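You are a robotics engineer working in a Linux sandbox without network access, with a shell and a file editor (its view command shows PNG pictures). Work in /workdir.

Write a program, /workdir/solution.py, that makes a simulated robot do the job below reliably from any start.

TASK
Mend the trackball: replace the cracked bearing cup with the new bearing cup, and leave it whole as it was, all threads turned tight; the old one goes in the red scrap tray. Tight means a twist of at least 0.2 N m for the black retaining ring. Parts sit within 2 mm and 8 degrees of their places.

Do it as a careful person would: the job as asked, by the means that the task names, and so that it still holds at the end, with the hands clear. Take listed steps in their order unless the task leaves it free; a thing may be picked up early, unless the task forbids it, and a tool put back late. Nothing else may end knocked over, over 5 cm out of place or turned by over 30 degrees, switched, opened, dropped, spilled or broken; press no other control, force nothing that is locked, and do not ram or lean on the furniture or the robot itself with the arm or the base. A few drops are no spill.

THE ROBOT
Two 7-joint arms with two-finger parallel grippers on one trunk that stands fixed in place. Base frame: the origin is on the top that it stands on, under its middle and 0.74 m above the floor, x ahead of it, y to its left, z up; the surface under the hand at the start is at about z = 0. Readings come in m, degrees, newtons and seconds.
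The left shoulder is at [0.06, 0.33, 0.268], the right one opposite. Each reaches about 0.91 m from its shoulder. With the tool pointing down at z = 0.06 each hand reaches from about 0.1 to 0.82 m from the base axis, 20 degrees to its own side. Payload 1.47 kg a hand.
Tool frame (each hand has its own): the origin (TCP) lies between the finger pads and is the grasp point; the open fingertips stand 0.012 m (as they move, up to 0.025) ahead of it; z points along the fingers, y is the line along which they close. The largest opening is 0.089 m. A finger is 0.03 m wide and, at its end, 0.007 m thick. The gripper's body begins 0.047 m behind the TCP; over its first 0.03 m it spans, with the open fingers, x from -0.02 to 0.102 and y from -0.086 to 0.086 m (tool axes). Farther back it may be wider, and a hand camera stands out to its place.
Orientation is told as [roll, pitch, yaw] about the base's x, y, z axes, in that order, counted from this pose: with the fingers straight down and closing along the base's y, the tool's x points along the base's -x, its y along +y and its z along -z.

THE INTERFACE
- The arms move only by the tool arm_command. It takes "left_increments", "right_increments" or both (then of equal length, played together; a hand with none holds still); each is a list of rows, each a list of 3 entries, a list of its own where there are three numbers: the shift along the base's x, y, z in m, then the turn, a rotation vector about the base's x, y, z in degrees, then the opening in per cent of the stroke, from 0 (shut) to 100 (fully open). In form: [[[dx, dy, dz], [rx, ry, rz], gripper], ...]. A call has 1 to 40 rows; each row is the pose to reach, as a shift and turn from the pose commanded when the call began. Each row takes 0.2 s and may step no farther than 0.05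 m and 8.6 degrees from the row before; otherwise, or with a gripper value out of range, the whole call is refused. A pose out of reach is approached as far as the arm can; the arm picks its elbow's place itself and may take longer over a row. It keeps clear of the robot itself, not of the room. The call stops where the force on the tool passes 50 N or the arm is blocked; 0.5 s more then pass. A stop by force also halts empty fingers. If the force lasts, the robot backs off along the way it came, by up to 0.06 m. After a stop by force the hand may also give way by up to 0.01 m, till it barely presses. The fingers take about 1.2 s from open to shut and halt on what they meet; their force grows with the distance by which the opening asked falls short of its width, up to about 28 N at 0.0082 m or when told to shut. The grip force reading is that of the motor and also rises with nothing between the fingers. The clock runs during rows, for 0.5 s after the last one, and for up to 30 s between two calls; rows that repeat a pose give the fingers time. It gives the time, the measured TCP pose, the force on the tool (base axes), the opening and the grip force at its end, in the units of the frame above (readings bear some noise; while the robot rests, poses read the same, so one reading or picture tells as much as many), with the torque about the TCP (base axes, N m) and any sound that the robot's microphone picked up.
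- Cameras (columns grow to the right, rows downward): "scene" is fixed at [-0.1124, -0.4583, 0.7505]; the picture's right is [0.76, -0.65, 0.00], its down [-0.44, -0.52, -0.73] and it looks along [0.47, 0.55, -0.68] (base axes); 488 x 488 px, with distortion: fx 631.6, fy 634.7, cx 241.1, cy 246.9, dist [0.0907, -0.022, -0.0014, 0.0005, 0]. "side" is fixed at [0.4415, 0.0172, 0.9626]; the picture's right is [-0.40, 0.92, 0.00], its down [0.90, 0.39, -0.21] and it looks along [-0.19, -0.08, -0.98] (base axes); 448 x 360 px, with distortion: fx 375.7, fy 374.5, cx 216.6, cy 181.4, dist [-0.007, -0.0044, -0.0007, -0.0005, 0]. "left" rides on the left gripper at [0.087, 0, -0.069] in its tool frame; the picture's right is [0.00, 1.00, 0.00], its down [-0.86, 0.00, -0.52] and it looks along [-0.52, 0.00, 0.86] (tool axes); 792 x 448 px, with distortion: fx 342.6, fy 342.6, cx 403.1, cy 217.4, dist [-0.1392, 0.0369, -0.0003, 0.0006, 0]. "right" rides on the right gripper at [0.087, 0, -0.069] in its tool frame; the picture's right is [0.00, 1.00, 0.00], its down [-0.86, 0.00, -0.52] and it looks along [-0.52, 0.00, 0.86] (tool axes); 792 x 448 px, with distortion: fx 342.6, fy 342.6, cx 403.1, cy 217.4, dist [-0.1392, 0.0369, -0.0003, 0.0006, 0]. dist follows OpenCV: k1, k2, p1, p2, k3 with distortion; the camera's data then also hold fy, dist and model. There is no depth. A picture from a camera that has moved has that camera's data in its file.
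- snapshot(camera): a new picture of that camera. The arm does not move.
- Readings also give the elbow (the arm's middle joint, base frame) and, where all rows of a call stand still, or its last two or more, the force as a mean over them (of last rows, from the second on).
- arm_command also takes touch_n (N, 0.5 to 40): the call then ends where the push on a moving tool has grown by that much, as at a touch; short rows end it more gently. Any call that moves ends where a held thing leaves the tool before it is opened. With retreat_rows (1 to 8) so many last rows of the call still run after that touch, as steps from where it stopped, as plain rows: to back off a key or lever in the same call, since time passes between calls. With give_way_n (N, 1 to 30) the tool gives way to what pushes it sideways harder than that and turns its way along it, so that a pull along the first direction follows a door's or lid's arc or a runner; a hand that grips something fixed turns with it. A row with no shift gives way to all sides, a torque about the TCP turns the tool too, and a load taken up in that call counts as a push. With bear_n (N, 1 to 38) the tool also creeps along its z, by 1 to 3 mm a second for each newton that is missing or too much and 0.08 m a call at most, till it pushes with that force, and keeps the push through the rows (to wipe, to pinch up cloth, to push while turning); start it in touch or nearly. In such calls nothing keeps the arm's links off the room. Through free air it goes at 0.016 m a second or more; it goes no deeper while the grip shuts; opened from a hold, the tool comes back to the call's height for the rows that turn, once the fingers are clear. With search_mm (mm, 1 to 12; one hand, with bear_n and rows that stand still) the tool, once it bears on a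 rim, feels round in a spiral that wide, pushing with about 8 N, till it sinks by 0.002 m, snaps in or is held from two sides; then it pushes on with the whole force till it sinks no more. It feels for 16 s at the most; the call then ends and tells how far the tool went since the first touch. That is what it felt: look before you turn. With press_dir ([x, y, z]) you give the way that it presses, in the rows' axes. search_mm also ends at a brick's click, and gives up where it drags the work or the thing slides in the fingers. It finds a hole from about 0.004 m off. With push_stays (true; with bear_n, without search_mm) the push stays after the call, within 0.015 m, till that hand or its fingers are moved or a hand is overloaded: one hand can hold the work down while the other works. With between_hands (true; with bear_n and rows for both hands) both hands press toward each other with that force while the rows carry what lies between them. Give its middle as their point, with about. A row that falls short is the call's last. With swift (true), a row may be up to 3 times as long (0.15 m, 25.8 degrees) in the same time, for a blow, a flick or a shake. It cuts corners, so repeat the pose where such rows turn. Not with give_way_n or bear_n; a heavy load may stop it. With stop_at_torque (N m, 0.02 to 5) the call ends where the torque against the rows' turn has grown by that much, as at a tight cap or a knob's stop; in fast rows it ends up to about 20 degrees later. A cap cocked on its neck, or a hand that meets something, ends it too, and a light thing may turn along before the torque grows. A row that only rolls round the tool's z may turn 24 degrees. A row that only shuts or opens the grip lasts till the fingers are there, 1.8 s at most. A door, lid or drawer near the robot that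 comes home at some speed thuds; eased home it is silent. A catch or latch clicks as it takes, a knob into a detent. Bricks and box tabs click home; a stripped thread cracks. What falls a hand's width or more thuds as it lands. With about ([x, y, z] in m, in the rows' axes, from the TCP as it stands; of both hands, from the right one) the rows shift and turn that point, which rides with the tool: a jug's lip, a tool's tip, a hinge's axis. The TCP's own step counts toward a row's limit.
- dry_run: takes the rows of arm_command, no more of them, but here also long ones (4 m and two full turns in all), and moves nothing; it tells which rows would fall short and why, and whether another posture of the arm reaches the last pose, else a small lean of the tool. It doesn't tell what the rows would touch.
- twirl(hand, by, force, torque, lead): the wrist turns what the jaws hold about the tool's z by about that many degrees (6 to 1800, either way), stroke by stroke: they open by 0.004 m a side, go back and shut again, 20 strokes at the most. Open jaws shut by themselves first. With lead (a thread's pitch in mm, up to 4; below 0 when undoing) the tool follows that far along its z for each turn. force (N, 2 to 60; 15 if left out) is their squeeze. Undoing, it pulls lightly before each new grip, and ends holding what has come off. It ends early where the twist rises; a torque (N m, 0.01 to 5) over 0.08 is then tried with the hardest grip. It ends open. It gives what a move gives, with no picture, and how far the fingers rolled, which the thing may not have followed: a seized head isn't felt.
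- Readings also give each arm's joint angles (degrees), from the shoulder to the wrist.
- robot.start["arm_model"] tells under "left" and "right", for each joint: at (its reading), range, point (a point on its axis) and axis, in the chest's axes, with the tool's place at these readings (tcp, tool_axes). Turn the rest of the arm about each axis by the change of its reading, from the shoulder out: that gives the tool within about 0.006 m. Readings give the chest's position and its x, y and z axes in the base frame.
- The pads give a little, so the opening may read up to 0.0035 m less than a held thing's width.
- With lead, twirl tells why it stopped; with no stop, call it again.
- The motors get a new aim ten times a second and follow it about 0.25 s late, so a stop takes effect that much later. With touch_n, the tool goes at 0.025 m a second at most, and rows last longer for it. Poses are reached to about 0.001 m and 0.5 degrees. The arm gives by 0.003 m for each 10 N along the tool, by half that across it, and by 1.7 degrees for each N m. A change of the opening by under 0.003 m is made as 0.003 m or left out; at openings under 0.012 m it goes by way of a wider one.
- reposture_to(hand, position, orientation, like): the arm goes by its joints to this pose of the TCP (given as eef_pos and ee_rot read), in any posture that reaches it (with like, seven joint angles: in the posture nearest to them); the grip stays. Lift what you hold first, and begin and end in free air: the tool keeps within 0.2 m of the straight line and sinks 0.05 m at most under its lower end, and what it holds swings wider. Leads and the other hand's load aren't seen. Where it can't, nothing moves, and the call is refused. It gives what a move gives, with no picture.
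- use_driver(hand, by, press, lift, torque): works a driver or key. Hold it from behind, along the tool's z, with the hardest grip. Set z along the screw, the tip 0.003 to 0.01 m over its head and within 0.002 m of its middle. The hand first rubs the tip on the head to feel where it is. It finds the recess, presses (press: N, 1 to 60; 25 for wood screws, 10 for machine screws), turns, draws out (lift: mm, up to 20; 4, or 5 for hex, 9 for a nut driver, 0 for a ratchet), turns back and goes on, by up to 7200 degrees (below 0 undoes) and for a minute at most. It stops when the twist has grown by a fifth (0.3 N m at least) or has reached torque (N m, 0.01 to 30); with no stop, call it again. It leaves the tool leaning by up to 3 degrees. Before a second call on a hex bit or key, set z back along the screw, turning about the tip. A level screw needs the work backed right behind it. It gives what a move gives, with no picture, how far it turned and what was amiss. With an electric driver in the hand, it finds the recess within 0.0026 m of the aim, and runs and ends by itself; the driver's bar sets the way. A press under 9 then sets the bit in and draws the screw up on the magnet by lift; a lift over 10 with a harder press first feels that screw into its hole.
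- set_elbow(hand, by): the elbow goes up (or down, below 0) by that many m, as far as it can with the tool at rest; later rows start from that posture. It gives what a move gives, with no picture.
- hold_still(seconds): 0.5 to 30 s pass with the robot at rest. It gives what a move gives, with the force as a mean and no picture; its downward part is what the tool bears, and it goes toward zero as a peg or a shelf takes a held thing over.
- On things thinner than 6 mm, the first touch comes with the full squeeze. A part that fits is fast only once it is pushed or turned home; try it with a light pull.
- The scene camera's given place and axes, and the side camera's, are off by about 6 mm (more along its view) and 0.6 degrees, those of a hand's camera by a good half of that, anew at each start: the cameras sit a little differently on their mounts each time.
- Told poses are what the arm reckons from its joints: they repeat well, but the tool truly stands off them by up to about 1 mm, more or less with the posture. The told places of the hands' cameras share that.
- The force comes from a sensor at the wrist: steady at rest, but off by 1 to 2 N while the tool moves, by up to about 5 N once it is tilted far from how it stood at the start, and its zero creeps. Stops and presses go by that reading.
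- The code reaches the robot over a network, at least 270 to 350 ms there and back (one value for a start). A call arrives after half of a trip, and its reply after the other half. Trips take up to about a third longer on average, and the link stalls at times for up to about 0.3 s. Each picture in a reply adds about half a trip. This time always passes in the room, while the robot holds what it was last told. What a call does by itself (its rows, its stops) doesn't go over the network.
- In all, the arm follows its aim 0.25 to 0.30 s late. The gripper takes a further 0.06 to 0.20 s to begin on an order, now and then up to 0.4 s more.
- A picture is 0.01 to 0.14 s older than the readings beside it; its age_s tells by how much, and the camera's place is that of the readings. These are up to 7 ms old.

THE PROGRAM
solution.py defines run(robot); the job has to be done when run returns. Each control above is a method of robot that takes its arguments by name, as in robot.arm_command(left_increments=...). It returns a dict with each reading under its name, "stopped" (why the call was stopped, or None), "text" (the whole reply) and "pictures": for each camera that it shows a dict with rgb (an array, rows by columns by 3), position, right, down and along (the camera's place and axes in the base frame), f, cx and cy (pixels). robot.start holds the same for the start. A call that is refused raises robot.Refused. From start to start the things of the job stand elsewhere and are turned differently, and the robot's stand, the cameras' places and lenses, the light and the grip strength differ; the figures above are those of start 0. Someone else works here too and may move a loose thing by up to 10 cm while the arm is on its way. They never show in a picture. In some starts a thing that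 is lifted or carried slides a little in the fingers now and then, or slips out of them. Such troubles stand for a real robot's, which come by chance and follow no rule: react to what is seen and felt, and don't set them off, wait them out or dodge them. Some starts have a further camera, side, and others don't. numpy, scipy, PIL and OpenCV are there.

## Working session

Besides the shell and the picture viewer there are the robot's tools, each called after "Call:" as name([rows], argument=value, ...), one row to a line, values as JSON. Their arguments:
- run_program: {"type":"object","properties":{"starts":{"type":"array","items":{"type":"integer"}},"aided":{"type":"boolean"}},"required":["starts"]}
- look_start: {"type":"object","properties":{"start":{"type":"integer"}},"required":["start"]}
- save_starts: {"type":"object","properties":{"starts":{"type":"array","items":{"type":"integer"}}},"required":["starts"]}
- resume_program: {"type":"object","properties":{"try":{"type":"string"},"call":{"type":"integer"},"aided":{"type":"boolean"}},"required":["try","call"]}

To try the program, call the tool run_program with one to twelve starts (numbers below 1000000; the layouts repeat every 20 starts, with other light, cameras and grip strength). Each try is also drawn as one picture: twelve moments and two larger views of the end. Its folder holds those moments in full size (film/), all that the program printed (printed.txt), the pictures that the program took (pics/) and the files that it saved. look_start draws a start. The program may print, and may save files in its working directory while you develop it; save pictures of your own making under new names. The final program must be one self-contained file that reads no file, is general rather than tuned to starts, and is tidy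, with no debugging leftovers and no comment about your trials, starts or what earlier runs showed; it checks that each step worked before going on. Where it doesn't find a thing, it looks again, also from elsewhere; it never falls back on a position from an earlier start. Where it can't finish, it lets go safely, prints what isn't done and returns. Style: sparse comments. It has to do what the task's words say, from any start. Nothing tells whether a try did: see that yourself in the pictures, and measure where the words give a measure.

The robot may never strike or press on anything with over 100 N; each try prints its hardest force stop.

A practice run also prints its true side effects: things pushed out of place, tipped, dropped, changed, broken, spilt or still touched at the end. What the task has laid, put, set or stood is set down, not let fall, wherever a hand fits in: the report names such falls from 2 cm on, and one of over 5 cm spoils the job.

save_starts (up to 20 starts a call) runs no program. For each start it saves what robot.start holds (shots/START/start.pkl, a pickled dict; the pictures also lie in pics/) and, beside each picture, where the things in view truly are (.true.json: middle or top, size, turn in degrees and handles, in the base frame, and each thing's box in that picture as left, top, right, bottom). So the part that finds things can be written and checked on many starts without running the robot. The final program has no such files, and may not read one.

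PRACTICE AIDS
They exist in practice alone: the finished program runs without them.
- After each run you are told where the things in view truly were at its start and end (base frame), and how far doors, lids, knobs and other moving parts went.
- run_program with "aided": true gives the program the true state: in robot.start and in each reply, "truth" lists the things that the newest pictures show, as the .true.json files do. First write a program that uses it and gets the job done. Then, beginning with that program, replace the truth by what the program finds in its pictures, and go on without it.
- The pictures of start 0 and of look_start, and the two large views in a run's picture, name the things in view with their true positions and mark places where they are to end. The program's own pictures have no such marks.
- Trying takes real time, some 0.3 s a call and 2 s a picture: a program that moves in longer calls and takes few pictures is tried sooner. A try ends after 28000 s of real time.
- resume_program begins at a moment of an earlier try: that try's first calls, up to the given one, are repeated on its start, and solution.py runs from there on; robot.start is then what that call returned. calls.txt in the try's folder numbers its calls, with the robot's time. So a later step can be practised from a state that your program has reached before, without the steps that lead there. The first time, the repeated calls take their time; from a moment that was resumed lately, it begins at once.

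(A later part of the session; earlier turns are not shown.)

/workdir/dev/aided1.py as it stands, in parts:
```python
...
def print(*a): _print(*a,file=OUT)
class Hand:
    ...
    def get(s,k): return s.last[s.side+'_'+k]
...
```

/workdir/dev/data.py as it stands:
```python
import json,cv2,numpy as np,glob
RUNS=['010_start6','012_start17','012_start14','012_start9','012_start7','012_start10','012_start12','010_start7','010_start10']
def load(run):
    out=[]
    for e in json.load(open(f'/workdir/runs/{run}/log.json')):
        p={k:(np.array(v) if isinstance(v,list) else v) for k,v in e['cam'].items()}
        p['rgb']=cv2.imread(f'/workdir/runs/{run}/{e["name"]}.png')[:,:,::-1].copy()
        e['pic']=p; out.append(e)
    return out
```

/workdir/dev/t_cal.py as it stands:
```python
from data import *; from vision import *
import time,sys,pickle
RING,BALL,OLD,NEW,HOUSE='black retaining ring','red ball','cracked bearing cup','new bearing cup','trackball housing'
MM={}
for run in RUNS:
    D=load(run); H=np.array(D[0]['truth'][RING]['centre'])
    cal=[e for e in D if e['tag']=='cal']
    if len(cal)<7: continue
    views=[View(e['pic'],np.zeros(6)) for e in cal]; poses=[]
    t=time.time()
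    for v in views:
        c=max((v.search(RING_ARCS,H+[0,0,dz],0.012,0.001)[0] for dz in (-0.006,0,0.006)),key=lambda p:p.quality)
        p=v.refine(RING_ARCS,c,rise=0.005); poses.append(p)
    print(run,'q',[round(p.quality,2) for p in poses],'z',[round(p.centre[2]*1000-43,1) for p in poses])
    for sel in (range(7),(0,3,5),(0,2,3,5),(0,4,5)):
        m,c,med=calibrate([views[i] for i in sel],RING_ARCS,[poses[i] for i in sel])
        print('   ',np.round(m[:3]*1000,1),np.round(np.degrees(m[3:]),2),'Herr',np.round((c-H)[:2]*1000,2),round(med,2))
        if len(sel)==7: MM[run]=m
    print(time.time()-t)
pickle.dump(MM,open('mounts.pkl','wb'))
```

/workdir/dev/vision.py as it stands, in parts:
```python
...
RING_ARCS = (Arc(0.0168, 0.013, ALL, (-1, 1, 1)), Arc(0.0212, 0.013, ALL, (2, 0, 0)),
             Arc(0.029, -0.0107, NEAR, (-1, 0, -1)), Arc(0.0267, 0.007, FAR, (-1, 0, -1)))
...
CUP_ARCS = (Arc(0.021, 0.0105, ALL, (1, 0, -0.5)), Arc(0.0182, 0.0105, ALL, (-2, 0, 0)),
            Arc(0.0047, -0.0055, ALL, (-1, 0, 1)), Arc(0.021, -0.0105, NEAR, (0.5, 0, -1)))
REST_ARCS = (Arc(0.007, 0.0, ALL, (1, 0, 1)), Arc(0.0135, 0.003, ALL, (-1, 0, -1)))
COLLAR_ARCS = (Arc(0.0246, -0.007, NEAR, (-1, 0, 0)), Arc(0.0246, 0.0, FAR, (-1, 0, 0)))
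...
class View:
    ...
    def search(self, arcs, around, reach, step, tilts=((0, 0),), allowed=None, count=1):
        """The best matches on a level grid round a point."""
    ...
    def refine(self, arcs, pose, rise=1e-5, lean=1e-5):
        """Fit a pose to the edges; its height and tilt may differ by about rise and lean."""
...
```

```bash
cd /workdir/dev && sed -i 's/        m,c,med=calibrate/        [v.aim(np.zeros(6)) for v in views]\n        m,c,med=calibrate/; s/\[round(p.quality,2) for p in poses\]/np.round([p.quality for p in poses],2)/; s/\[round(p.centre\[2\]\*1000-43,1) for p in poses\]/""/; s/MM\[run\]=m/MM[run]=(m,c-H)/' t_cal.py && python3 t_cal.py && cat > t_fit.py <<'E'
from data import *; from vision import *
import time,sys,pickle
np.set_printoptions(suppress=True,linewidth=200)
RING,BALL,OLD,NEW,HOUSE='black retaining ring','red ball','cracked bearing cup','new bearing cup','trackball housing'
MM=pickle.load(open('mounts.pkl','rb'))
rng=np.random.default_rng(0)
rows={}
for run in RUNS[:5]:
    D=load(run); m,he=MM[run]; H=np.array(D[0]['truth'][RING]['centre'])
    for e in D:
        T=e['truth']; tag=e['tag']; jobs=[]
        if tag=='rest': jobs=[(REST_ARCS,np.r_[H[:2]+[0.04,0.125],0.01],'rest')]
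        if tag in('ballview','ball2view','ballrestdone','ballindone'): jobs=[(BALL_ARCS,T[BALL]['centre'],'ball')]
        if tag in('oldview','oldtraydone'): jobs=[(CUP_ARCS,T[OLD]['centre'],'old')]
        if tag in('newview','newinview','newindone'): jobs=[(CUP_ARCS,T[NEW]['centre'],'new')]
        if tag in('ringview','ringdown','end'): jobs=[(RING_ARCS,T[RING]['centre'],'ring')]
        if tag in('empty','oldview','ballview','newinview'): jobs+=[(COLLAR_ARCS,np.r_[H[:2],0.037],'collar')]
        for arcs,c,n in jobs:
            v=View(e['pic'],m); c=np.array(c)
            s=v.search(arcs,c+np.r_[rng.uniform(-.004,.004,2),0],0.012,0.001,tilts=((0,0),(0,0.4),(0,-0.4),(0.4,0),(-0.4,0)) if n=='new' else ((0,0),))[0]
            p=v.refine(arcs,s); q=v.refine(arcs,s,rise=0.005,lean=0.2 if n in('old','new','ring') else 1e-5)
            rows.setdefault(n+' '+tag,[]).append(f"{run[4:]:8s} s {s.quality:.2f} fixed {np.round((p.centre-c-he)*1000,1)} q {p.quality:.2f}  free {np.round((q.centre-c-he)*1000,1)} q {q.quality:.2f} tilt {np.round(np.degrees(np.arcsin(q.axis[:2])))}")
for k in rows: print(k); print('   '+'\n   '.join(rows[k]))
E
python3 t_fit.py
```

```text
010_start6 q [0.93 0.73 0.97 0.85 0.87 0.86 0.49] z 
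    [-0.8  0.3  6.2] [-0.33  0.2   0.12] Herr [ 0.02 -0.33] 0.31
    [-0.4  0.5  6.1] [-0.22 -0.    0.01] Herr [-0.   -0.43] 0.25
    [-0.9  0.1  6.1] [-0.4   0.26  0.01] Herr [ 0.02 -0.3 ] 0.31
    [-0.4  0.5  6.2] [-0.22  0.    0.02] Herr [ 0.01 -0.43] 0.26
7.591643571853638
012_start17 q [0.95 0.79 0.96 0.89 0.89 0.84 0.5 ] z 
    [-0.5  2.7 -0.8] [0.14 0.04 0.36] Herr [-0.07  0.64] 0.3
    [-0.9  2.8 -0.7] [0.19 0.27 0.02] Herr [-0.05  0.64] 0.24
    [-0.9  2.6 -0.8] [0.1  0.25 0.01] Herr [-0.01  0.66] 0.25
    [-0.7  2.5 -0.9] [0.19 0.28 0.02] Herr [-0.33  0.93] 0.23
4.7762792110443115
012_start14 q [0.89 0.64 0.96 0.83 0.87 0.76 0.21] z 
    [-1.7 -0.  -0.3] [-0.3  -0.26  0.05] Herr [-0.27  0.37] 0.33
    [-2.2  0.1 -0.3] [-0.26 -0.02 -0.  ] Herr [-0.33  0.45] 0.32
    [-1.8  0.1 -0.4] [-0.28 -0.21  0.  ] Herr [-0.29  0.39] 0.33
    [-2.4  0.1 -0.4] [-0.24 -0.02  0.  ] Herr [-0.42  0.28] 0.3
4.663534879684448
012_start9 q [0.94 0.82 0.98 0.83 0.85 0.76 0.51] z 
    [2.4 1.5 7.5] [ 0.38 -0.06  0.12] Herr [ 0.87 -0.39] 0.33
    [2.6 2.6 7.6] [ 0.83 -0.19 -0.02] Herr [ 0.73 -0.53] 0.23
    [2.5 1.9 7.4] [ 0.49 -0.06 -0.06] Herr [ 0.85 -0.42] 0.35
    [2.4 2.6 7.6] [ 0.84 -0.18 -0.02] Herr [ 0.76 -0.8 ] 0.25
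3.969470739364624
012_start7 q [0.93 0.75 0.95 0.79 0.84 0.78 0.48] z 
    [-0.  -6.   6.8] [ 0.2  -0.06  0.  ] Herr [-0.97 -0.14] 0.27
    [ 0.1 -6.1  6.7] [ 0.12 -0.12 -0.02] Herr [-0.95 -0.14] 0.24
    [ 0.1 -5.9  6.7] [ 0.19 -0.1  -0.02] Herr [-0.98 -0.15] 0.22
    [ 0.  -6.1  6.7] [ 0.13 -0.11 -0.02] Herr [-0.97 -0.19] 0.24
3.9465200901031494
012_start12 q [0.91 0.74 0.96 0.83 0.88 0.83 0.51] z 
    [-0.6 -2.6 -1.2] [-0.21 -0.44 -0.07] Herr [0.1  0.07] 0.28
    [-1.  -2.5 -1.3] [-0.16 -0.3  -0.01] Herr [0.07 0.11] 0.23
    [-0.9 -2.6 -1.4] [-0.19 -0.33 -0.01] Herr [0.09 0.11] 0.22
    [-1.1 -2.7 -1.3] [-0.14 -0.3  -0.01] Herr [-0.15  0.08] 0.24
4.936443567276001
010_start7 q [0.94 0.92 0.98 0.94 0.93 0.84 0.49] z 
    [-2.   1.5 -0.5] [-0.12 -0.03 -0.05] Herr [-0.07  0.45] 0.29
    [-2.   1.7 -0.7] [-0.01 -0.05 -0.02] Herr [-0.22  0.47] 0.21
    [-2.2  1.4 -0.7] [-0.17  0.02  0.01] Herr [-0.13  0.47] 0.24
    [-1.8  2.  -0.3] [ 0.   -0.04 -0.02] Herr [0.17 0.67] 0.22
3.7483294010162354
010_start10 q [0.95 0.86 0.96 0.81 0.87 0.83 0.52] z 
    [ 0.3 -1.4  0.8] [ 0.1  -0.02  0.31] Herr [-0.66 -0.5 ] 0.28
    [-0.5 -1.4  0.7] [ 0.08  0.4  -0.  ] Herr [-0.7 -0.4] 0.21
    [-0.2 -1.3  0.7] [0.13 0.23 0.01] Herr [-0.69 -0.46] 0.23
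    [-0.7 -1.5  0.6] [0.09 0.42 0.01] Herr [-0.88 -0.55] 0.22
4.7443530559539795
ring ringdown
   start6   s 0.53 fixed [ 0.5 -0.6 -0. ] q 0.67  free [ 0.8 -0.5 -0.8] q 0.72 tilt [ 0. -1.]
   start17  s 0.55 fixed [-0.  0. -0.] q 0.68  free [ 0.3  0.  -1.1] q 0.69 tilt [ 1. -0.]
   start14  s 0.46 fixed [ 0.1 -0.2 -0. ] q 0.51  free [ 0.8 -0.2 -1.5] q 0.62 tilt [ 1. -0.]
   start9   s 0.51 fixed [-0.3  0.7  0. ] q 0.65  free [-0.5  0.8  0.2] q 0.66 tilt [ 0. -0.]
   start7   s 0.54 fixed [-0.3  0.2 -0. ] q 0.73  free [-0.1  0.2 -0.4] q 0.71 tilt [ 1. -0.]
rest rest
   start6   s 0.86 fixed [-0.   0.3  0. ] q 0.52  free [-2.   0.2  6. ] q 0.79 tilt [-0.  0.]
   start17  s 0.90 fixed [-0.1 -0.   0. ] q 0.53  free [-2.  -0.2  6.1] q 0.78 tilt [-0. -0.]
   start14  s 0.96 fixed [-0.1  0.1  0. ] q 0.53  free [-2.4 -0.1  6.3] q 0.90 tilt [-0. -0.]
   start9   s 0.88 fixed [0.2 0.  0. ] q 0.50  free [-1.4  0.1  5.8] q 0.68 tilt [0. 0.]
   start7   s 0.84 fixed [ 0.  -0.1  0. ] q 0.51  free [-1.9 -0.1  5.9] q 0.64 tilt [ 0. -0.]
ball ballview
   start6   s 0.99 fixed [ 0.8  0.  -0. ] q 0.73  free [ 1.4  0.2 -2.1] q 0.87 tilt [0. 0.]
   start17  s 0.99 fixed [ 0.8 -0.1 -0. ] q 0.77  free [ 1.3 -0.  -1.9] q 0.92 tilt [0. 0.]
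   start14  s 0.98 fixed [ 1.   0.2 -0. ] q 0.68  free [ 1.8  0.2 -3.1] q 0.85 tilt [0. 0.]
   start9   s 0.99 fixed [ 0.6  0.4 -0. ] q 0.73  free [ 1.   0.5 -1.3] q 0.82 tilt [0. 0.]
   start7   s 0.99 fixed [ 0.8  0.3 -0. ] q 0.72  free [ 1.4  0.4 -2.1] q 0.88 tilt [0. 0.]
collar ballview
   start6   s 0.67 fixed [-0.2 -0.1  0. ] q 0.73  free [-0.4 -0.1  0.9] q 0.72 tilt [0. 0.]
   start17  s 0.62 fixed [-0.3 -0.2 -0. ] q 0.75  free [-0.2 -0.2 -0.4] q 0.72 tilt [0. 0.]
   start14  s 0.64 fixed [-0.2  0.   0. ] q 0.68  free [-0.4 -0.1  1.3] q 0.73 tilt [0. 0.]
   start9   s 0.62 fixed [-0.5  0.4  0. ] q 0.72  free [-0.7  0.4  1.3] q 0.78 tilt [ 0. -0.]
   start7   s 0.70 fixed [-0.4  0.1  0. ] q 0.70  free [-0.7  0.1  1.6] q 0.73 tilt [ 0. -0.]
ball ballrestdone
   start6   s 0.97 fixed [0.8 0.1 0. ] q 0.63  free [ 2.2  0.4 -3.6] q 0.73 tilt [0. 0.]
   start17  s 0.97 fixed [ 0.5  0.1 -0. ] q 0.65  free [ 2.6  0.2 -4.9] q 0.78 tilt [0. 0.]
   start14  s 0.94 fixed [ 1.1 -0.3  0. ] q 0.73  free [ 0.1 -0.1  1.6] q 0.83 tilt [0. 0.]
   start9   s 0.97 fixed [1.1 0.1 0. ] q 0.75  free [0.5 0.2 1. ] q 0.80 tilt [0. 0.]
   start7   s 0.97 fixed [0.7 0.  0. ] q 0.62  free [ 2.4  0.6 -3.6] q 0.70 tilt [0. 0.]
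old oldview
   start6   s 0.92 fixed [-0.6 -0.6  0. ] q 0.71  free [-0.8 -0.7  0.8] q 0.76 tilt [-0.  0.]
   start17  s 0.91 fixed [-0.3 -0.4  0. ] q 0.76  free [-0.6 -0.4  1. ] q 0.78 tilt [-0.  0.]
   start14  s 0.90 fixed [-0.4  0.4  0. ] q 0.63  free [-0.8  0.3  1.3] q 0.68 tilt [0. 0.]
   start9   s 0.92 fixed [-0.3  0.3  0. ] q 0.67  free [-0.5  0.3  0.8] q 0.74 tilt [-1. -0.]
   start7   s 0.94 fixed [-0.3  0.   0. ] q 0.70  free [-0.5  0.   0.4] q 0.79 tilt [-1. -0.]
collar oldview
   start6   s 0.54 fixed [-3.1  1.2 -0. ] q 0.27  free [-1.   1.6 -3.4] q 0.32 tilt [0. 0.]
   start17  s 0.49 fixed [ 3.9  0.  -0. ] q 0.45  free [ 4.7 -0.1 -4.8] q 0.58 tilt [-0.  0.]
   start14  s 0.53 fixed [-2.2 -1.8 -0. ] q 0.25  free [ 1.2 -0.2 -7.2] q 0.58 tilt [0. 0.]
   start9   s 0.63 fixed [-0.5  0.2  0. ] q 0.50  free [ 0.5  0.  -6.4] q 0.55 tilt [ 0. -0.]
   start7   s 0.60 fixed [-0.5 -0.2 -0. ] q 0.60  free [ 0.5 -0.2 -5.3] q 0.62 tilt [0. 0.]
old oldtraydone
   start6   s 0.39 fixed [-0.3  0.2  0. ] q 0.51  free [ 0.4  0.5 -1. ] q 0.57 tilt [-1. -2.]
   start17  s 0.40 fixed [0.5 0.1 0. ] q 0.53  free [ 0.9  0.5 -0.7] q 0.58 tilt [-1. -2.]
   start14  s 0.41 fixed [-0.9  0.2  0. ] q 0.51  free [-0.3  0.4 -0.7] q 0.56 tilt [-1. -1.]
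   start9   s 0.32 fixed [-0.3  0.2  0. ] q 0.50  free [-0.2  0.2  0.3] q 0.56 tilt [-2. -1.]
   start7   s 0.44 fixed [-0.8 -0.   0. ] q 0.51  free [-0.5 -0.1  0.1] q 0.58 tilt [-2.  0.]
collar empty
   start6   s 0.98 fixed [-0.3  0.1  0. ] q 0.93  free [-0.4  0.   0.5] q 0.97 tilt [ 0. -0.]
   start17  s 0.98 fixed [-0.2 -0.3  0. ] q 0.97  free [-0.4 -0.3  0.6] q 0.95 tilt [ 0. -0.]
   start14  s 0.97 fixed [-0.4 -0.  -0. ] q 1.00  free [-0.4 -0.1 -0.1] q 1.00 tilt [ 0. -0.]
   start9   s 0.92 fixed [-0.3  0.3  0. ] q 0.93  free [-0.6  0.3  1. ] q 0.95 tilt [0. 0.]
   start7   s 0.99 fixed [-0.7 -0.1  0. ] q 0.97  free [-0.9 -0.1  0.7] q 0.98 tilt [0. 0.]
new newview
   start6   s 0.87 fixed [ 0.4  0.3 -0. ] q 0.75  free [0.2 0.3 0.3] q 0.75 tilt [24. -0.]
   start6   s 0.98 fixed [ 0.  -0.5  0. ] q 0.82  free [-0.2 -0.5  0.9] q 0.88 tilt [-1. -0.]
   start17  s 0.99 fixed [-0.1  0.3  0. ] q 0.85  free [-0.3  0.3  0.7] q 0.88 tilt [-1. -0.]
   start14  s 0.97 fixed [-0.4  0.2  0. ] q 0.83  free [-0.6  0.1  0.8] q 0.86 tilt [-1.  0.]
   start9   s 0.99 fixed [-0.4  0.   0. ] q 0.84  free [-0.6  0.   0.6] q 0.89 tilt [-1. -0.]
   start7   s 0.97 fixed [-0.7  0.4  0. ] q 0.80  free [-0.8  0.5  0.4] q 0.81 tilt [-1.  0.]
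new newindone
   start6   s 0.82 fixed [-0.2 -0.5  0. ] q 0.81  free [-0.2 -0.4  0.1] q 0.81 tilt [-1. -0.]
   start17  s 0.82 fixed [0.1 0.7 0. ] q 0.80  free [-0.3  0.6  0.7] q 0.82 tilt [-0. -0.]
   start14  s 0.74 fixed [-0.9  0.2  0. ] q 0.70  free [-1.1  0.2  0.3] q 0.70 tilt [-0. -0.]
   start9   s 0.82 fixed [-0.3 -0.4  0. ] q 0.80  free [-0.7 -0.4  1. ] q 0.82 tilt [-0. -0.]
   start7   s 0.82 fixed [-0.8  0.5  0. ] q 0.79  free [-1.3  0.4  0.8] q 0.80 tilt [-1.  0.]
new newinview
   start6   s 0.90 fixed [ 0.  -0.4  0. ] q 0.70  free [-0.2 -0.5  0.8] q 0.75 tilt [-1. -0.]
   start17  s 0.88 fixed [0.1 0.3 0. ] q 0.76  free [-0.1  0.2  0.7] q 0.78 tilt [-0. -0.]
   start14  s 0.91 fixed [-0.9  0.4  0. ] q 0.66  free [-1.2  0.2  1.4] q 0.75 tilt [-0.  0.]
   start9   s 0.91 fixed [-0.2 -0.5  0. ] q 0.73  free [-0.5 -0.4  0.8] q 0.73 tilt [-0. -0.]
   start7   s 0.91 fixed [-1.2  0.4  0. ] q 0.74  free [-1.2  0.4  0.3] q 0.77 tilt [-1. -0.]
collar newinview
   start6   s 0.54 fixed [-0.1 -0.   0. ] q 0.50  free [ 0.9 -0.1 -6.8] q 0.60 tilt [0. 0.]
   start17  s 0.53 fixed [-2.6 -1.4 -0. ] q 0.25  free [ 0.7 -0.2 -6.6] q 0.57 tilt [ 0. -0.]
   start14  s 0.44 fixed [-3.5  1.8 -0. ] q 0.28  free [ 1.2  0.5 -8.7] q 0.60 tilt [ 0. -0.]
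   start9   s 0.47 fixed [ 3.8 -0.  -0. ] q 0.52  free [ 4.5 -0.  -3.8] q 0.60 tilt [-0. -0.]
   start7   s 0.47 fixed [-1.   0.1  0. ] q 0.50  free [ 0.2  0.2 -6.3] q 0.55 tilt [ 0. -0.]
ball ball2view
   start6   s 1.00 fixed [0.4 0.1 0. ] q 0.87  free [0.3 0.1 0.6] q 0.93 tilt [0. 0.]
   start17  s 1.00 fixed [0.2 0.2 0. ] q 0.90  free [0.  0.2 0.6] q 0.90 tilt [0. 0.]
   start14  s 1.00 fixed [0.5 0.2 0. ] q 0.85  free [0.4 0.2 0.7] q 0.88 tilt [0. 0.]
   start9   s 1.00 fixed [0.3 0.1 0. ] q 0.88  free [-0.2  0.2  1.2] q 0.93 tilt [0. 0.]
   start7   s 1.00 fixed [-0.1  0.3  0. ] q 0.95  free [-0.3  0.3  0.5] q 0.95 tilt [0. 0.]
ball ballindone
   start6   s 0.84 fixed [-0.2 -0.3 -0. ] q 0.53  free [ 6.6  0.2 -7.8] q 0.75 tilt [0. 0.]
   start17  s 0.83 fixed [2.7 0.3 0. ] q 0.52  free [ 6.6  0.4 -7.9] q 0.72 tilt [0. 0.]
   start14  s 0.81 fixed [1.7 0.6 0. ] q 0.53  free [ 6.7  0.7 -9.4] q 0.57 tilt [0. 0.]
   start9   s 0.81 fixed [ 2.3 -0.2  0. ] q 0.50  free [ 6.4 -0.3 -7.9] q 0.60 tilt [0. 0.]
ring ringview
   start6   s 0.78 fixed [ 0.6 -0.5 -0. ] q 0.77  free [ 0.8 -0.3 -0.6] q 0.83 tilt [-0. -1.]
   start17  s 0.81 fixed [-0.  0. -0.] q 0.84  free [ 0.1  0.1 -0.3] q 0.83 tilt [ 0. -1.]
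   start14  s 0.77 fixed [ 0.4 -0.4 -0. ] q 0.79  free [ 0.6 -0.4 -0.6] q 0.80 tilt [0. 0.]
   start9   s 0.78 fixed [-0.5  0.6 -0. ] q 0.79  free [-0.4  0.6 -0.2] q 0.80 tilt [ 0. -0.]
ring end
   start6   s 0.70 fixed [-0.2 -0.1  0. ] q 0.80  free [-0.1 -0.1  0.1] q 0.81 tilt [-0. -0.]
   start17  s 0.62 fixed [ 0.  -0.1  0. ] q 0.84  free [ 0.  -0.1  0.3] q 0.84 tilt [-0.  0.]
   start14  s 0.63 fixed [0.4 0.2 0. ] q 0.76  free [0.3 0.1 0.4] q 0.76 tilt [-0.  0.]
   start9   s 0.66 fixed [-0.1  0.1  0. ] q 0.77  free [-0.   0.1  0.2] q 0.81 tilt [-0. -0.]
```

```bash
cd /workdir/dev && sed -i 's/Arc(0.0135, 0.003, ALL, (-1, 0, -1))/Arc(0.0141, 0.003, ALL, (-1, 0, -1))/' vision.py && cat > t_wide.py <<'E'
from data import *; from vision import *
import time,sys,pickle
np.set_printoptions(suppress=True,linewidth=200)
RING,BALL,OLD,NEW,HOUSE='black retaining ring','red ball','cracked bearing cup','new bearing cup','trackball housing'
MM=pickle.load(open('mounts.pkl','rb'))
TILTS=((0,0),(0,0.4),(0,-0.4),(0.4,0),(-0.4,0))
for run in RUNS:
    D=load(run); m,he=MM.get(run,(np.zeros(6),0)); H=np.array(D[0]['truth'][RING]['centre'])
    for e in D[:2]:
        T=e['truth']
        v=View(e['pic'],np.zeros(6)); t=time.time()
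        r=v.search(RING_ARCS,np.array([0.32,0.05,0.043]),(0.16,0.3),0.003,count=4)
        print(run,e['tag'],'ring',[(int(np.linalg.norm((p.centre-H)[:2])*1000),round(float(p.quality),2)) for p in r],round(time.time()-t,1))
        v=View(e['pic'],m); t=time.time(); N=np.array(D[0]['truth'][NEW]['centre'])
        r=v.search(CUP_ARCS,np.array([0.33,H[1],0.0205]),(0.16,0.33),0.002,TILTS[:2],count=5)
        print('      cup',[(int(np.linalg.norm((p.centre-N)[:2])*1000),round(float(p.quality),2),np.round(p.centre[:2]-H[:2],2).tolist()) for p in r],round(time.time()-t,1))
        S=np.r_[H[:2]+[0.04,0.125],0.01]; t=time.time()
        r=v.search(REST_ARCS,np.array([H[0],H[1],0.01]),(0.12,0.29),0.002,count=3)
        print('      rest',[(int(np.linalg.norm((p.centre-S)[:2])*1000),round(float(p.quality),2)) for p in r],round(time.time()-t,1))
E
python3 t_wide.py
```

```text
010_start6 survey0 ring [(5, 0.7), (139, 0.25), (39, 0.25), (35, 0.23)] 0.7
      cup [(1, 0.42, [0.13, -0.08]), (188, 0.35, [-0.03, 0.01]), (199, 0.34, [-0.03, 0.03]), (139, 0.32, [0.02, 0.0]), (181, 0.32, [-0.03, -0.01])] 4.6
      rest [(1, 1.0), (332, 0.58), (289, 0.56)] 1.0
010_start6 survey ring [(2, 0.58), (37, 0.31), (27, 0.25), (171, 0.23)] 0.6
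      cup [(1, 0.37, [0.13, -0.08]), (145, 0.35, [0.02, 0.01]), (172, 0.35, [-0.03, -0.04]), (106, 0.31, [0.15, -0.18]), (206, 0.31, [0.15, 0.13])] 4.8
      rest [(1, 0.99), (289, 0.58), (332, 0.55)] 0.9
012_start17 survey0 ring [(3, 0.61), (155, 0.55), (21, 0.32), (202, 0.26)] 0.7
      cup [(1, 0.86, [0.12, -0.13]), (232, 0.39, [-0.03, 0.04]), (183, 0.34, [-0.03, -0.03]), (207, 0.31, [-0.03, 0.01]), (161, 0.3, [0.02, -0.01])] 4.2
      rest [(1, 1.0), (384, 0.6), (397, 0.57)] 0.8
012_start17 survey ring [(3, 0.52), (154, 0.33), (38, 0.29), (35, 0.27)] 0.6
      cup [(1, 0.96, [0.12, -0.13]), (180, 0.37, [-0.03, -0.04]), (49, 0.33, [0.14, -0.18]), (200, 0.31, [-0.03, -0.0]), (259, 0.31, [0.03, 0.11])] 3.6
      rest [(1, 1.0), (384, 0.57), (398, 0.55)] 0.8
012_start14 survey0 ring [(6, 0.52), (78, 0.43), (21, 0.29), (39, 0.26)] 0.7
      cup [(0, 0.81, [0.1, 0.01]), (140, 0.39, [-0.04, -0.04]), (132, 0.37, [-0.03, 0.03]), (130, 0.37, [-0.03, 0.01]), (132, 0.32, [-0.04, -0.01])] 3.5
      rest [(2, 0.99), (118, 0.62), (384, 0.57)] 0.6
012_start14 survey ring [(3, 0.44), (72, 0.3), (33, 0.28), (182, 0.26)] 0.5
      cup [(0, 0.91, [0.1, 0.01]), (132, 0.33, [-0.04, 0.01]), (80, 0.33, [0.02, 0.01]), (132, 0.31, [-0.04, -0.01]), (132, 0.31, [-0.03, 0.03])] 2.4
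      rest [(2, 1.0), (386, 0.62), (400, 0.58)] 0.5
012_start9 survey0 ring [(2, 0.68), (130, 0.57), (35, 0.31), (44, 0.31)] 0.4
      cup [(1, 0.97, [0.09, -0.11]), (133, 0.35, [0.01, 0.0]), (194, 0.3, [-0.1, -0.15]), (189, 0.29, [-0.1, -0.1]), (119, 0.29, [-0.02, -0.06])] 2.6
      rest [(2, 1.0), (284, 0.55), (323, 0.55)] 0.5
012_start9 survey ring [(129, 0.49), (2, 0.44), (18, 0.28), (35, 0.27)] 0.3
      cup [(1, 0.97, [0.09, -0.11]), (236, 0.35, [0.15, 0.12]), (138, 0.33, [0.02, 0.01]), (102, 0.31, [0.15, -0.19]), (227, 0.31, [0.03, 0.11])] 2.4
      rest [(2, 0.97), (325, 0.59), (284, 0.54)] 0.4
012_start7 survey0 ring [(2, 0.78), (132, 0.54), (32, 0.32), (44, 0.32)] 0.4
      cup [(0, 0.99, [0.07, -0.12]), (133, 0.58, [0.01, -0.0]), (191, 0.33, [-0.03, 0.04]), (261, 0.32, [0.21, 0.1]), (278, 0.31, [0.23, 0.11])] 2.5
      rest [(2, 1.0), (388, 0.6), (129, 0.47)] 0.4
012_start7 survey ring [(5, 0.52), (129, 0.51), (34, 0.32), (38, 0.28)] 0.4
      cup [(0, 0.98, [0.07, -0.12]), (136, 0.35, [0.02, 0.01]), (168, 0.33, [-0.04, 0.01]), (236, 0.31, [0.03, 0.11]), (133, 0.31, [-0.04, -0.05])] 2.8
      rest [(2, 0.99), (400, 0.56), (386, 0.55)] 0.5
012_start10 survey0 ring [(3, 0.69), (226, 0.65), (19, 0.25), (50, 0.25)] 0.4
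      cup [(1, 0.99, [0.08, -0.22]), (241, 0.4, [0.01, 0.01]), (211, 0.35, [-0.03, -0.04]), (329, 0.31, [0.04, 0.11]), (241, 0.31, [-0.03, -0.0])] 2.8
      rest [(0, 0.99), (293, 0.56), (382, 0.55)] 0.4
012_start10 survey ring [(0, 0.51), (210, 0.35), (33, 0.31), (30, 0.3)] 0.4
      cup [(4, 0.98, [0.08, -0.22]), (229, 0.35, [0.02, 0.0]), (254, 0.34, [-0.03, 0.01]), (334, 0.29, [0.03, 0.11]), (203, 0.28, [-0.04, -0.05])] 2.6
      rest [(1, 0.96), (401, 0.56), (388, 0.52)] 0.4
012_start12 survey0 ring [(4, 0.86), (118, 0.5), (42, 0.33), (277, 0.29)] 0.4
      cup [(1, 0.96, [0.11, -0.07]), (127, 0.62, [0.01, 0.0]), (148, 0.36, [-0.03, -0.04]), (153, 0.34, [-0.03, -0.02]), (227, 0.33, [0.25, 0.12])] 2.6
      rest [(1, 0.99), (354, 0.58), (389, 0.56)] 0.4
012_start12 survey ring [(2, 0.51), (111, 0.31), (34, 0.3), (34, 0.3)] 0.4
      cup [(1, 0.95, [0.11, -0.07]), (116, 0.36, [0.02, 0.01]), (148, 0.34, [-0.03, -0.04]), (165, 0.32, [-0.03, 0.01]), (158, 0.32, [-0.03, -0.01])] 3.3
      rest [(1, 0.99), (359, 0.61), (390, 0.57)] 0.9
010_start7 survey0 ring [(4, 0.91), (121, 0.41), (49, 0.33), (289, 0.32)] 0.6
      cup [(1, 0.98, [0.07, -0.12]), (133, 0.61, [0.01, -0.0]), (193, 0.35, [-0.03, 0.04]), (272, 0.33, [0.23, 0.1]), (288, 0.3, [0.23, 0.12])] 3.9
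      rest [(2, 1.0), (384, 0.58), (137, 0.52)] 0.7
010_start7 survey ring [(4, 0.53), (31, 0.36), (119, 0.3), (36, 0.29)] 0.7
      cup [(1, 0.98, [0.07, -0.12]), (131, 0.34, [-0.03, -0.04]), (255, 0.33, [0.14, 0.12]), (238, 0.3, [0.03, 0.11]), (93, 0.3, [0.15, -0.18])] 3.8
      rest [(1, 0.99), (384, 0.58), (397, 0.55)] 0.9
010_start10 survey0 ring [(3, 0.71), (226, 0.65), (19, 0.28), (50, 0.26)] 0.6
      cup [(1, 0.99, [0.08, -0.22]), (242, 0.42, [0.0, 0.01]), (212, 0.34, [-0.03, -0.04]), (241, 0.33, [-0.03, -0.0]), (329, 0.32, [0.04, 0.11])] 4.3
      rest [(0, 0.98), (380, 0.56), (294, 0.52)] 0.7
010_start10 survey ring [(0, 0.5), (210, 0.32), (184, 0.27), (35, 0.27)] 0.8
      cup [(1, 0.93, [0.08, -0.22]), (334, 0.34, [0.03, 0.11]), (230, 0.31, [0.02, 0.0]), (82, 0.28, [0.15, -0.18]), (253, 0.27, [-0.04, 0.01])] 4.8
      rest [(0, 0.99), (116, 0.57), (400, 0.53)] 0.8
```

```bash
cd /workdir/dev && cat > t_hand.py <<'E'
from data import *; from vision import *
import time,sys,pickle
np.set_printoptions(suppress=True,linewidth=200)
RING,BALL,OLD,NEW,HOUSE='black retaining ring','red ball','cracked bearing cup','new bearing cup','trackball housing'
MM=pickle.load(open('mounts.pkl','rb'))
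rng=np.random.default_rng(0)
rows={}
for run in RUNS[:5]:
    D=load(run); m,he=MM[run]
    for e in D:
        T=e['truth']; tag=e['tag']
        if not tag.endswith(('held','over','around')): continue
        n={'ri':RING,'ba':BALL,'ol':OLD,'ne':NEW}[tag[:2]]; arcs={RING:RING_ARCS,BALL:BALL_ARCS}.get(n,CUP_ARCS)
        v=View(e['pic'],m); c=np.array(T[n]['centre'])+he
        s=v.search(arcs,c+np.r_[rng.uniform(-.002,.002,2),0],0.006,0.001)[0]
        p=v.refine(arcs,s); q=v.refine(arcs,s,rise=0.005,lean=0.1 if n!=BALL else 1e-5)
        rows.setdefault(tag,[]).append(f"{run[4:]:8s} s {s.quality:.2f} fixed {np.round((p.centre-c)*1000,1)} q {p.quality:.2f}  free {np.round((q.centre-c)*1000,1)} q {q.quality:.2f} tilt {np.round(np.degrees(np.arcsin(q.axis[:2])))} {T[n]['tilt']}")
for k in rows: print(k); print('   '+'\n   '.join(rows[k]))
E
python3 t_hand.py
```

```text
ringheld
   start6   s 0.43 fixed [ 5.1 -0.7  0. ] q 0.25  free [ 2.3 -1.3  2. ] q 0.31 tilt [1. 1.] 0
   start6   s 0.29 fixed [ 4.6 -2.   0. ] q 0.26  free [ 2.2 -1.5  1.9] q 0.28 tilt [1. 0.] 0
   start6   s 0.36 fixed [ 4.5 -1.8  0. ] q 0.27  free [ 3.1 -0.9  1.3] q 0.26 tilt [1. 1.] 0
   start17  s 0.33 fixed [ 4.9 -0.7  0. ] q 0.19  free [ 0.8 -0.3  3. ] q 0.27 tilt [2. 3.] 0
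   start17  s 0.32 fixed [ 4.2 -2.6 -0. ] q 0.23  free [ 4.  -2.1  0.2] q 0.25 tilt [1. 1.] 1
   start17  s 0.31 fixed [ 4.4 -1.6  0. ] q 0.26  free [ 3.4 -1.4  0.8] q 0.28 tilt [1. 1.] 0
   start14  s 0.41 fixed [ 4.8 -1.4 -0. ] q 0.20  free [ 2.3 -1.   1.9] q 0.26 tilt [2. 2.] 0
   start14  s 0.34 fixed [ 3.6 -2.  -0. ] q 0.22  free [-0.9  0.1  3.9] q 0.26 tilt [5. 0.] 0
   start14  s 0.34 fixed [ 4.5 -2.2 -0. ] q 0.24  free [ 1.7 -1.   2.4] q 0.24 tilt [2. 3.] 0
   start9   s 0.32 fixed [ 4.3 -1.8  0. ] q 0.33  free [ 2.8 -1.3  1.1] q 0.36 tilt [1. 0.] 1
   start9   s 0.35 fixed [ 5.7 -0.5 -0. ] q 0.24  free [3.  0.6 2.3] q 0.32 tilt [ 2. -2.] 1
   start9   s 0.35 fixed [ 5.   0.3 -0. ] q 0.25  free [4.3 1.2 0.9] q 0.31 tilt [ 2. -1.] 0
   start7   s 0.33 fixed [4.5 1.3 0. ] q 0.23  free [2.1 1.6 1.5] q 0.28 tilt [0. 2.] 0
   start7   s 0.26 fixed [5.9 0.8 0. ] q 0.23  free [3.3 1.5 1.7] q 0.24 tilt [-0. -0.] 0
ballaround
   start6   s 0.86 fixed [ 0.3 -0.2  0. ] q 0.45  free [-1.   0.1  2.2] q 0.48 tilt [0. 0.] 0
   start17  s 0.83 fixed [0.5 0.1 0. ] q 0.53  free [-0.   0.1  0.8] q 0.48 tilt [0. 0.] 0
   start14  s 0.81 fixed [ 0.8  0.3 -0. ] q 0.43  free [ 1.7  0.1 -1.2] q 0.47 tilt [0. 0.] 0
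   start9   s 0.89 fixed [0.4 0.  0. ] q 0.33  free [-1.3  0.4  2.3] q 0.55 tilt [0. 0.] 0
   start7   s 0.89 fixed [ 2.  -0.2  0. ] q 0.48  free [ 0.7 -0.1  0.9] q 0.53 tilt [0. 0.] 0
ballheld
   start6   s 0.78 fixed [ 1.5 -0.5  0. ] q 0.47  free [ 1.1 -0.5  0.3] q 0.53 tilt [0. 0.] 1
   start17  s 0.82 fixed [ 1.5 -0.2  0. ] q 0.55  free [ 0.4 -0.1  1. ] q 0.58 tilt [0. 0.] 1
   start14  s 0.69 fixed [ 1.2  0.2 -0. ] q 0.42  free [ 2.   0.2 -0.9] q 0.53 tilt [0. 0.] 1
   start9   s 0.80 fixed [1.6 0.  0. ] q 0.53  free [-2.4  0.3  3.1] q 0.60 tilt [0. 0.] 0
   start7   s 0.82 fixed [0.1 0.3 0. ] q 0.38  free [-1.5  0.2  2.1] q 0.55 tilt [0. 0.] 0
ballrestover
   start6   s 0.83 fixed [ 1.2 -0.6  0. ] q 0.45  free [ 0.9 -0.6  0.3] q 0.47 tilt [0. 0.] 1
   start17  s 0.83 fixed [2.6 0.4 0. ] q 0.45  free [1.7 0.5 0.8] q 0.50 tilt [0. 0.] 1
   start14  s 0.75 fixed [ 2.4 -0.4 -0. ] q 0.38  free [ 1.2 -0.5  0.9] q 0.50 tilt [0. 0.] 1
   start9   s 0.84 fixed [ 2.3 -0.3 -0. ] q 0.52  free [ 2.9 -0.4 -0.5] q 0.52 tilt [0. 0.] 0
   start7   s 0.86 fixed [ 1.7 -0.2 -0. ] q 0.40  free [-0.6  0.1  1.6] q 0.43 tilt [0. 0.] 0
oldaround
   start6   s 0.44 fixed [-0.2 -0.7  0. ] q 0.62  free [-0.8 -0.7  0.8] q 0.64 tilt [-0. -0.] 0
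   start17  s 0.49 fixed [-0.  -0.4  0. ] q 0.64  free [-0.4 -0.4  0.6] q 0.64 tilt [-0. -0.] 0
   start14  s 0.43 fixed [-0.2  0.5  0. ] q 0.56  free [-0.2  0.5  0. ] q 0.59 tilt [-0.  0.] 0
   start9   s 0.48 fixed [-0.4 -0.   0. ] q 0.56  free [-1.1  0.   1. ] q 0.63 tilt [-0. -0.] 0
   start7   s 0.41 fixed [-0.2  0.2  0. ] q 0.59  free [-0.8  0.2  0.7] q 0.62 tilt [-0.  0.] 0
oldheld
   start6   s 0.45 fixed [ 0.7 -0.5  0. ] q 0.47  free [-0.2 -0.5  1.2] q 0.52 tilt [-0. -0.] 0
   start17  s 0.50 fixed [0.2 0.2 0. ] q 0.61  free [-0.4  0.2  0.9] q 0.64 tilt [-0.  0.] 0
   start14  s 0.42 fixed [0.8 0.4 0. ] q 0.49  free [0.1 0.4 0.8] q 0.46 tilt [-0.  1.] 0
   start9   s 0.53 fixed [0.5 0.3 0. ] q 0.47  free [-0.   0.4  0.8] q 0.60 tilt [-1.  0.] 0
   start7   s 0.44 fixed [-0.4  0.2  0. ] q 0.57  free [-0.5  0.2  0.2] q 0.63 tilt [-1.  0.] 0
oldtrayover
   start6   s 0.20 fixed [ 7.6 -6.5  0. ] q 0.15  free [ 7.8 -5.6  0.3] q 0.22 tilt [-5.  0.] 0
   start17  s 0.18 fixed [-0.3  3.3  0. ] q 0.15  free [-6.   3.5  7.3] q 0.25 tilt [ 4. -7.] 0
   start14  s 0.13 fixed [0.2 7.8 0. ] q 0.15  free [ 3.3  7.5 -4.1] q 0.17 tilt [ 1. -7.] 0
   start9   s 0.19 fixed [ 3.2  5.7 -0. ] q 0.23  free [ 3.8  5.8 -0.5] q 0.29 tilt [2. 0.] 0
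   start7   s 0.20 fixed [0.4 3.  0. ] q 0.24  free [-2.4  2.3  2.8] q 0.29 tilt [-0. -5.] 0
newaround
   start6   s 0.18 fixed [ 4.4  1.7 -0. ] q 0.13  free [2.8 2.3 2.2] q 0.17 tilt [-1.  0.] 25
   start6   s 0.79 fixed [-0.1 -0.5  0. ] q 0.68  free [-0.4 -0.5  0.6] q 0.71 tilt [-1. -0.] 0
   start17  s 0.63 fixed [-0.1 -0.   0. ] q 0.74  free [-0. -0. -0.] q 0.74 tilt [-1. -0.] 0
   start14  s 0.69 fixed [-0.1  0.   0. ] q 0.61  free [-0.4  0.   0.2] q 0.61 tilt [-0.  0.] 0
   start9   s 0.75 fixed [-0.4 -0.1  0. ] q 0.64  free [-0.6 -0.1  0.5] q 0.72 tilt [-1. -0.] 0
   start7   s 0.87 fixed [-0.2  0.7  0. ] q 0.79  free [-0.2  0.7  0.1] q 0.82 tilt [-1.  0.] 0
newheld
   start6   s 0.12 fixed [4.3 4.7 0. ] q 0.16  free [2.1 4.2 2.4] q 0.12 tilt [ 1. -2.] 25
   start6   s 0.32 fixed [-0.2  0.1  0. ] q 0.46  free [-0.2  0.2  0.1] q 0.52 tilt [-1. -0.] 0
   start17  s 0.32 fixed [-0.2  0.1  0. ] q 0.50  free [ 0.2  0.1 -0.2] q 0.51 tilt [-1. -0.] 0
   start14  s 0.30 fixed [0.5 0.2 0. ] q 0.47  free [-0.1  0.2  0.9] q 0.50 tilt [-0. -0.] 0
   start9   s 0.38 fixed [0.3 0.3 0. ] q 0.49  free [0.5 0.5 0.2] q 0.55 tilt [-1. -1.] 0
   start7   s 0.57 fixed [0.2 0.9 0. ] q 0.49  free [0.  1.  0.5] q 0.61 tilt [-1.  0.] 0
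newflatover
   start6   s 0.16 fixed [-1.5  2.5  0. ] q 0.10  free [-2.9  1.6 -0.6] q 0.13 tilt [5. 5.] 25
newinover
   start6   s 0.59 fixed [ 0.2 -0.   0. ] q 0.54  free [-0.6  0.   1.1] q 0.67 tilt [-0.  0.] 0
   start17  s 0.71 fixed [ 0.7 -0.2  0. ] q 0.65  free [-0.2 -0.2  1.2] q 0.74 tilt [-0.  0.] 0
   start14  s 0.56 fixed [0.3 0.2 0. ] q 0.60  free [-0.3  0.2  0.7] q 0.59 tilt [0. 0.] 0
   start9   s 0.63 fixed [ 0.5 -0.4  0. ] q 0.60  free [-0.1 -0.4  0.9] q 0.70 tilt [-1. -0.] 0
   start7   s 0.67 fixed [-0.   0.4  0. ] q 0.61  free [-0.5  0.4  0.7] q 0.72 tilt [-1.  0.] 0
ball2around
   start6   s 0.93 fixed [ 2.1 -0.4  0. ] q 0.57  free [ 1.7 -0.4  0.3] q 0.53 tilt [0. 0.] 0
   start17  s 0.91 fixed [ 2.1 -0.  -0. ] q 0.58  free [ 2.8  0.  -0.7] q 0.62 tilt [0. 0.] 3
   start14  s 0.82 fixed [-1.5 -0.   0. ] q 0.32  free [ 1.1  0.9 -3.6] q 0.53 tilt [0. 0.] 1
   start9   s 0.92 fixed [ 1.3 -0.6 -0. ] q 0.52  free [ 2.7 -0.5 -1. ] q 0.55 tilt [0. 0.] 0
ball2held
   start6   s 0.78 fixed [-0.5 -1.3 -0. ] q 0.50  free [-0.  -1.2 -0.6] q 0.53 tilt [0. 0.] 1
   start17  s 0.83 fixed [ 0.6 -0.   0. ] q 0.45  free [ 5.  -0.  -6.7] q 0.53 tilt [0. 0.] 3
   start14  s 0.76 fixed [-0.   0.2 -0. ] q 0.45  free [ 3.   0.3 -4.2] q 0.52 tilt [0. 0.] 0
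   start9   s 0.82 fixed [-0.1 -0.1  0. ] q 0.52  free [ 2.1 -0.3 -3.3] q 0.62 tilt [0. 0.] 1
ballinover
   start6   s 0.76 fixed [ 1.6 -0.5 -0. ] q 0.48  free [ 2.2 -0.4 -0.5] q 0.50 tilt [0. 0.] 1
   start17  s 0.77 fixed [ 1.6 -0.5  0. ] q 0.57  free [ 0.8 -0.6  0.6] q 0.55 tilt [0. 0.] 3
   start14  s 0.71 fixed [1.8 0.2 0. ] q 0.53  free [1.4 0.2 0.4] q 0.52 tilt [0. 0.] 0
   start9   s 0.89 fixed [ 1.1 -0.1 -0. ] q 0.57  free [ 2.2 -0.3 -0.8] q 0.62 tilt [0. 0.] 1
ringaround
   start6   s 0.41 fixed [ 0.5 -0.5 -0. ] q 0.46  free [-0.2 -0.6  0.4] q 0.56 tilt [1. 0.] 0
   start17  s 0.42 fixed [ 0.6  0.2 -0. ] q 0.46  free [-0.2  0.2  0.3] q 0.49 tilt [ 2. -0.] 0
   start14  s 0.45 fixed [ 0.3  0.  -0. ] q 0.40  free [-0.3  0.1  0.4] q 0.56 tilt [ 1. -0.] 0
   start9   s 0.43 fixed [-0.3  0.4 -0. ] q 0.46  free [-1.2  0.4  0.5] q 0.52 tilt [ 1. -0.] 0
ringonover
   start6   s 0.29 fixed [ 4.3  2.1 -0. ] q 0.24  free [2.6 1.9 1.3] q 0.26 tilt [ 1. -0.] 0
   start17  s 0.25 fixed [ 1.  -0.6  0. ] q 0.40  free [ 0.4 -0.5  0.5] q 0.41 tilt [ 1. -0.] 0
   start14  s 0.27 fixed [0.2 0.1 0. ] q 0.40  free [-0.5  0.   0.5] q 0.46 tilt [1. 0.] 0
   start9   s 0.28 fixed [ 0.9 -0.6  0. ] q 0.41  free [ 0.3 -0.6  0.4] q 0.44 tilt [ 0. -0.] 0
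```

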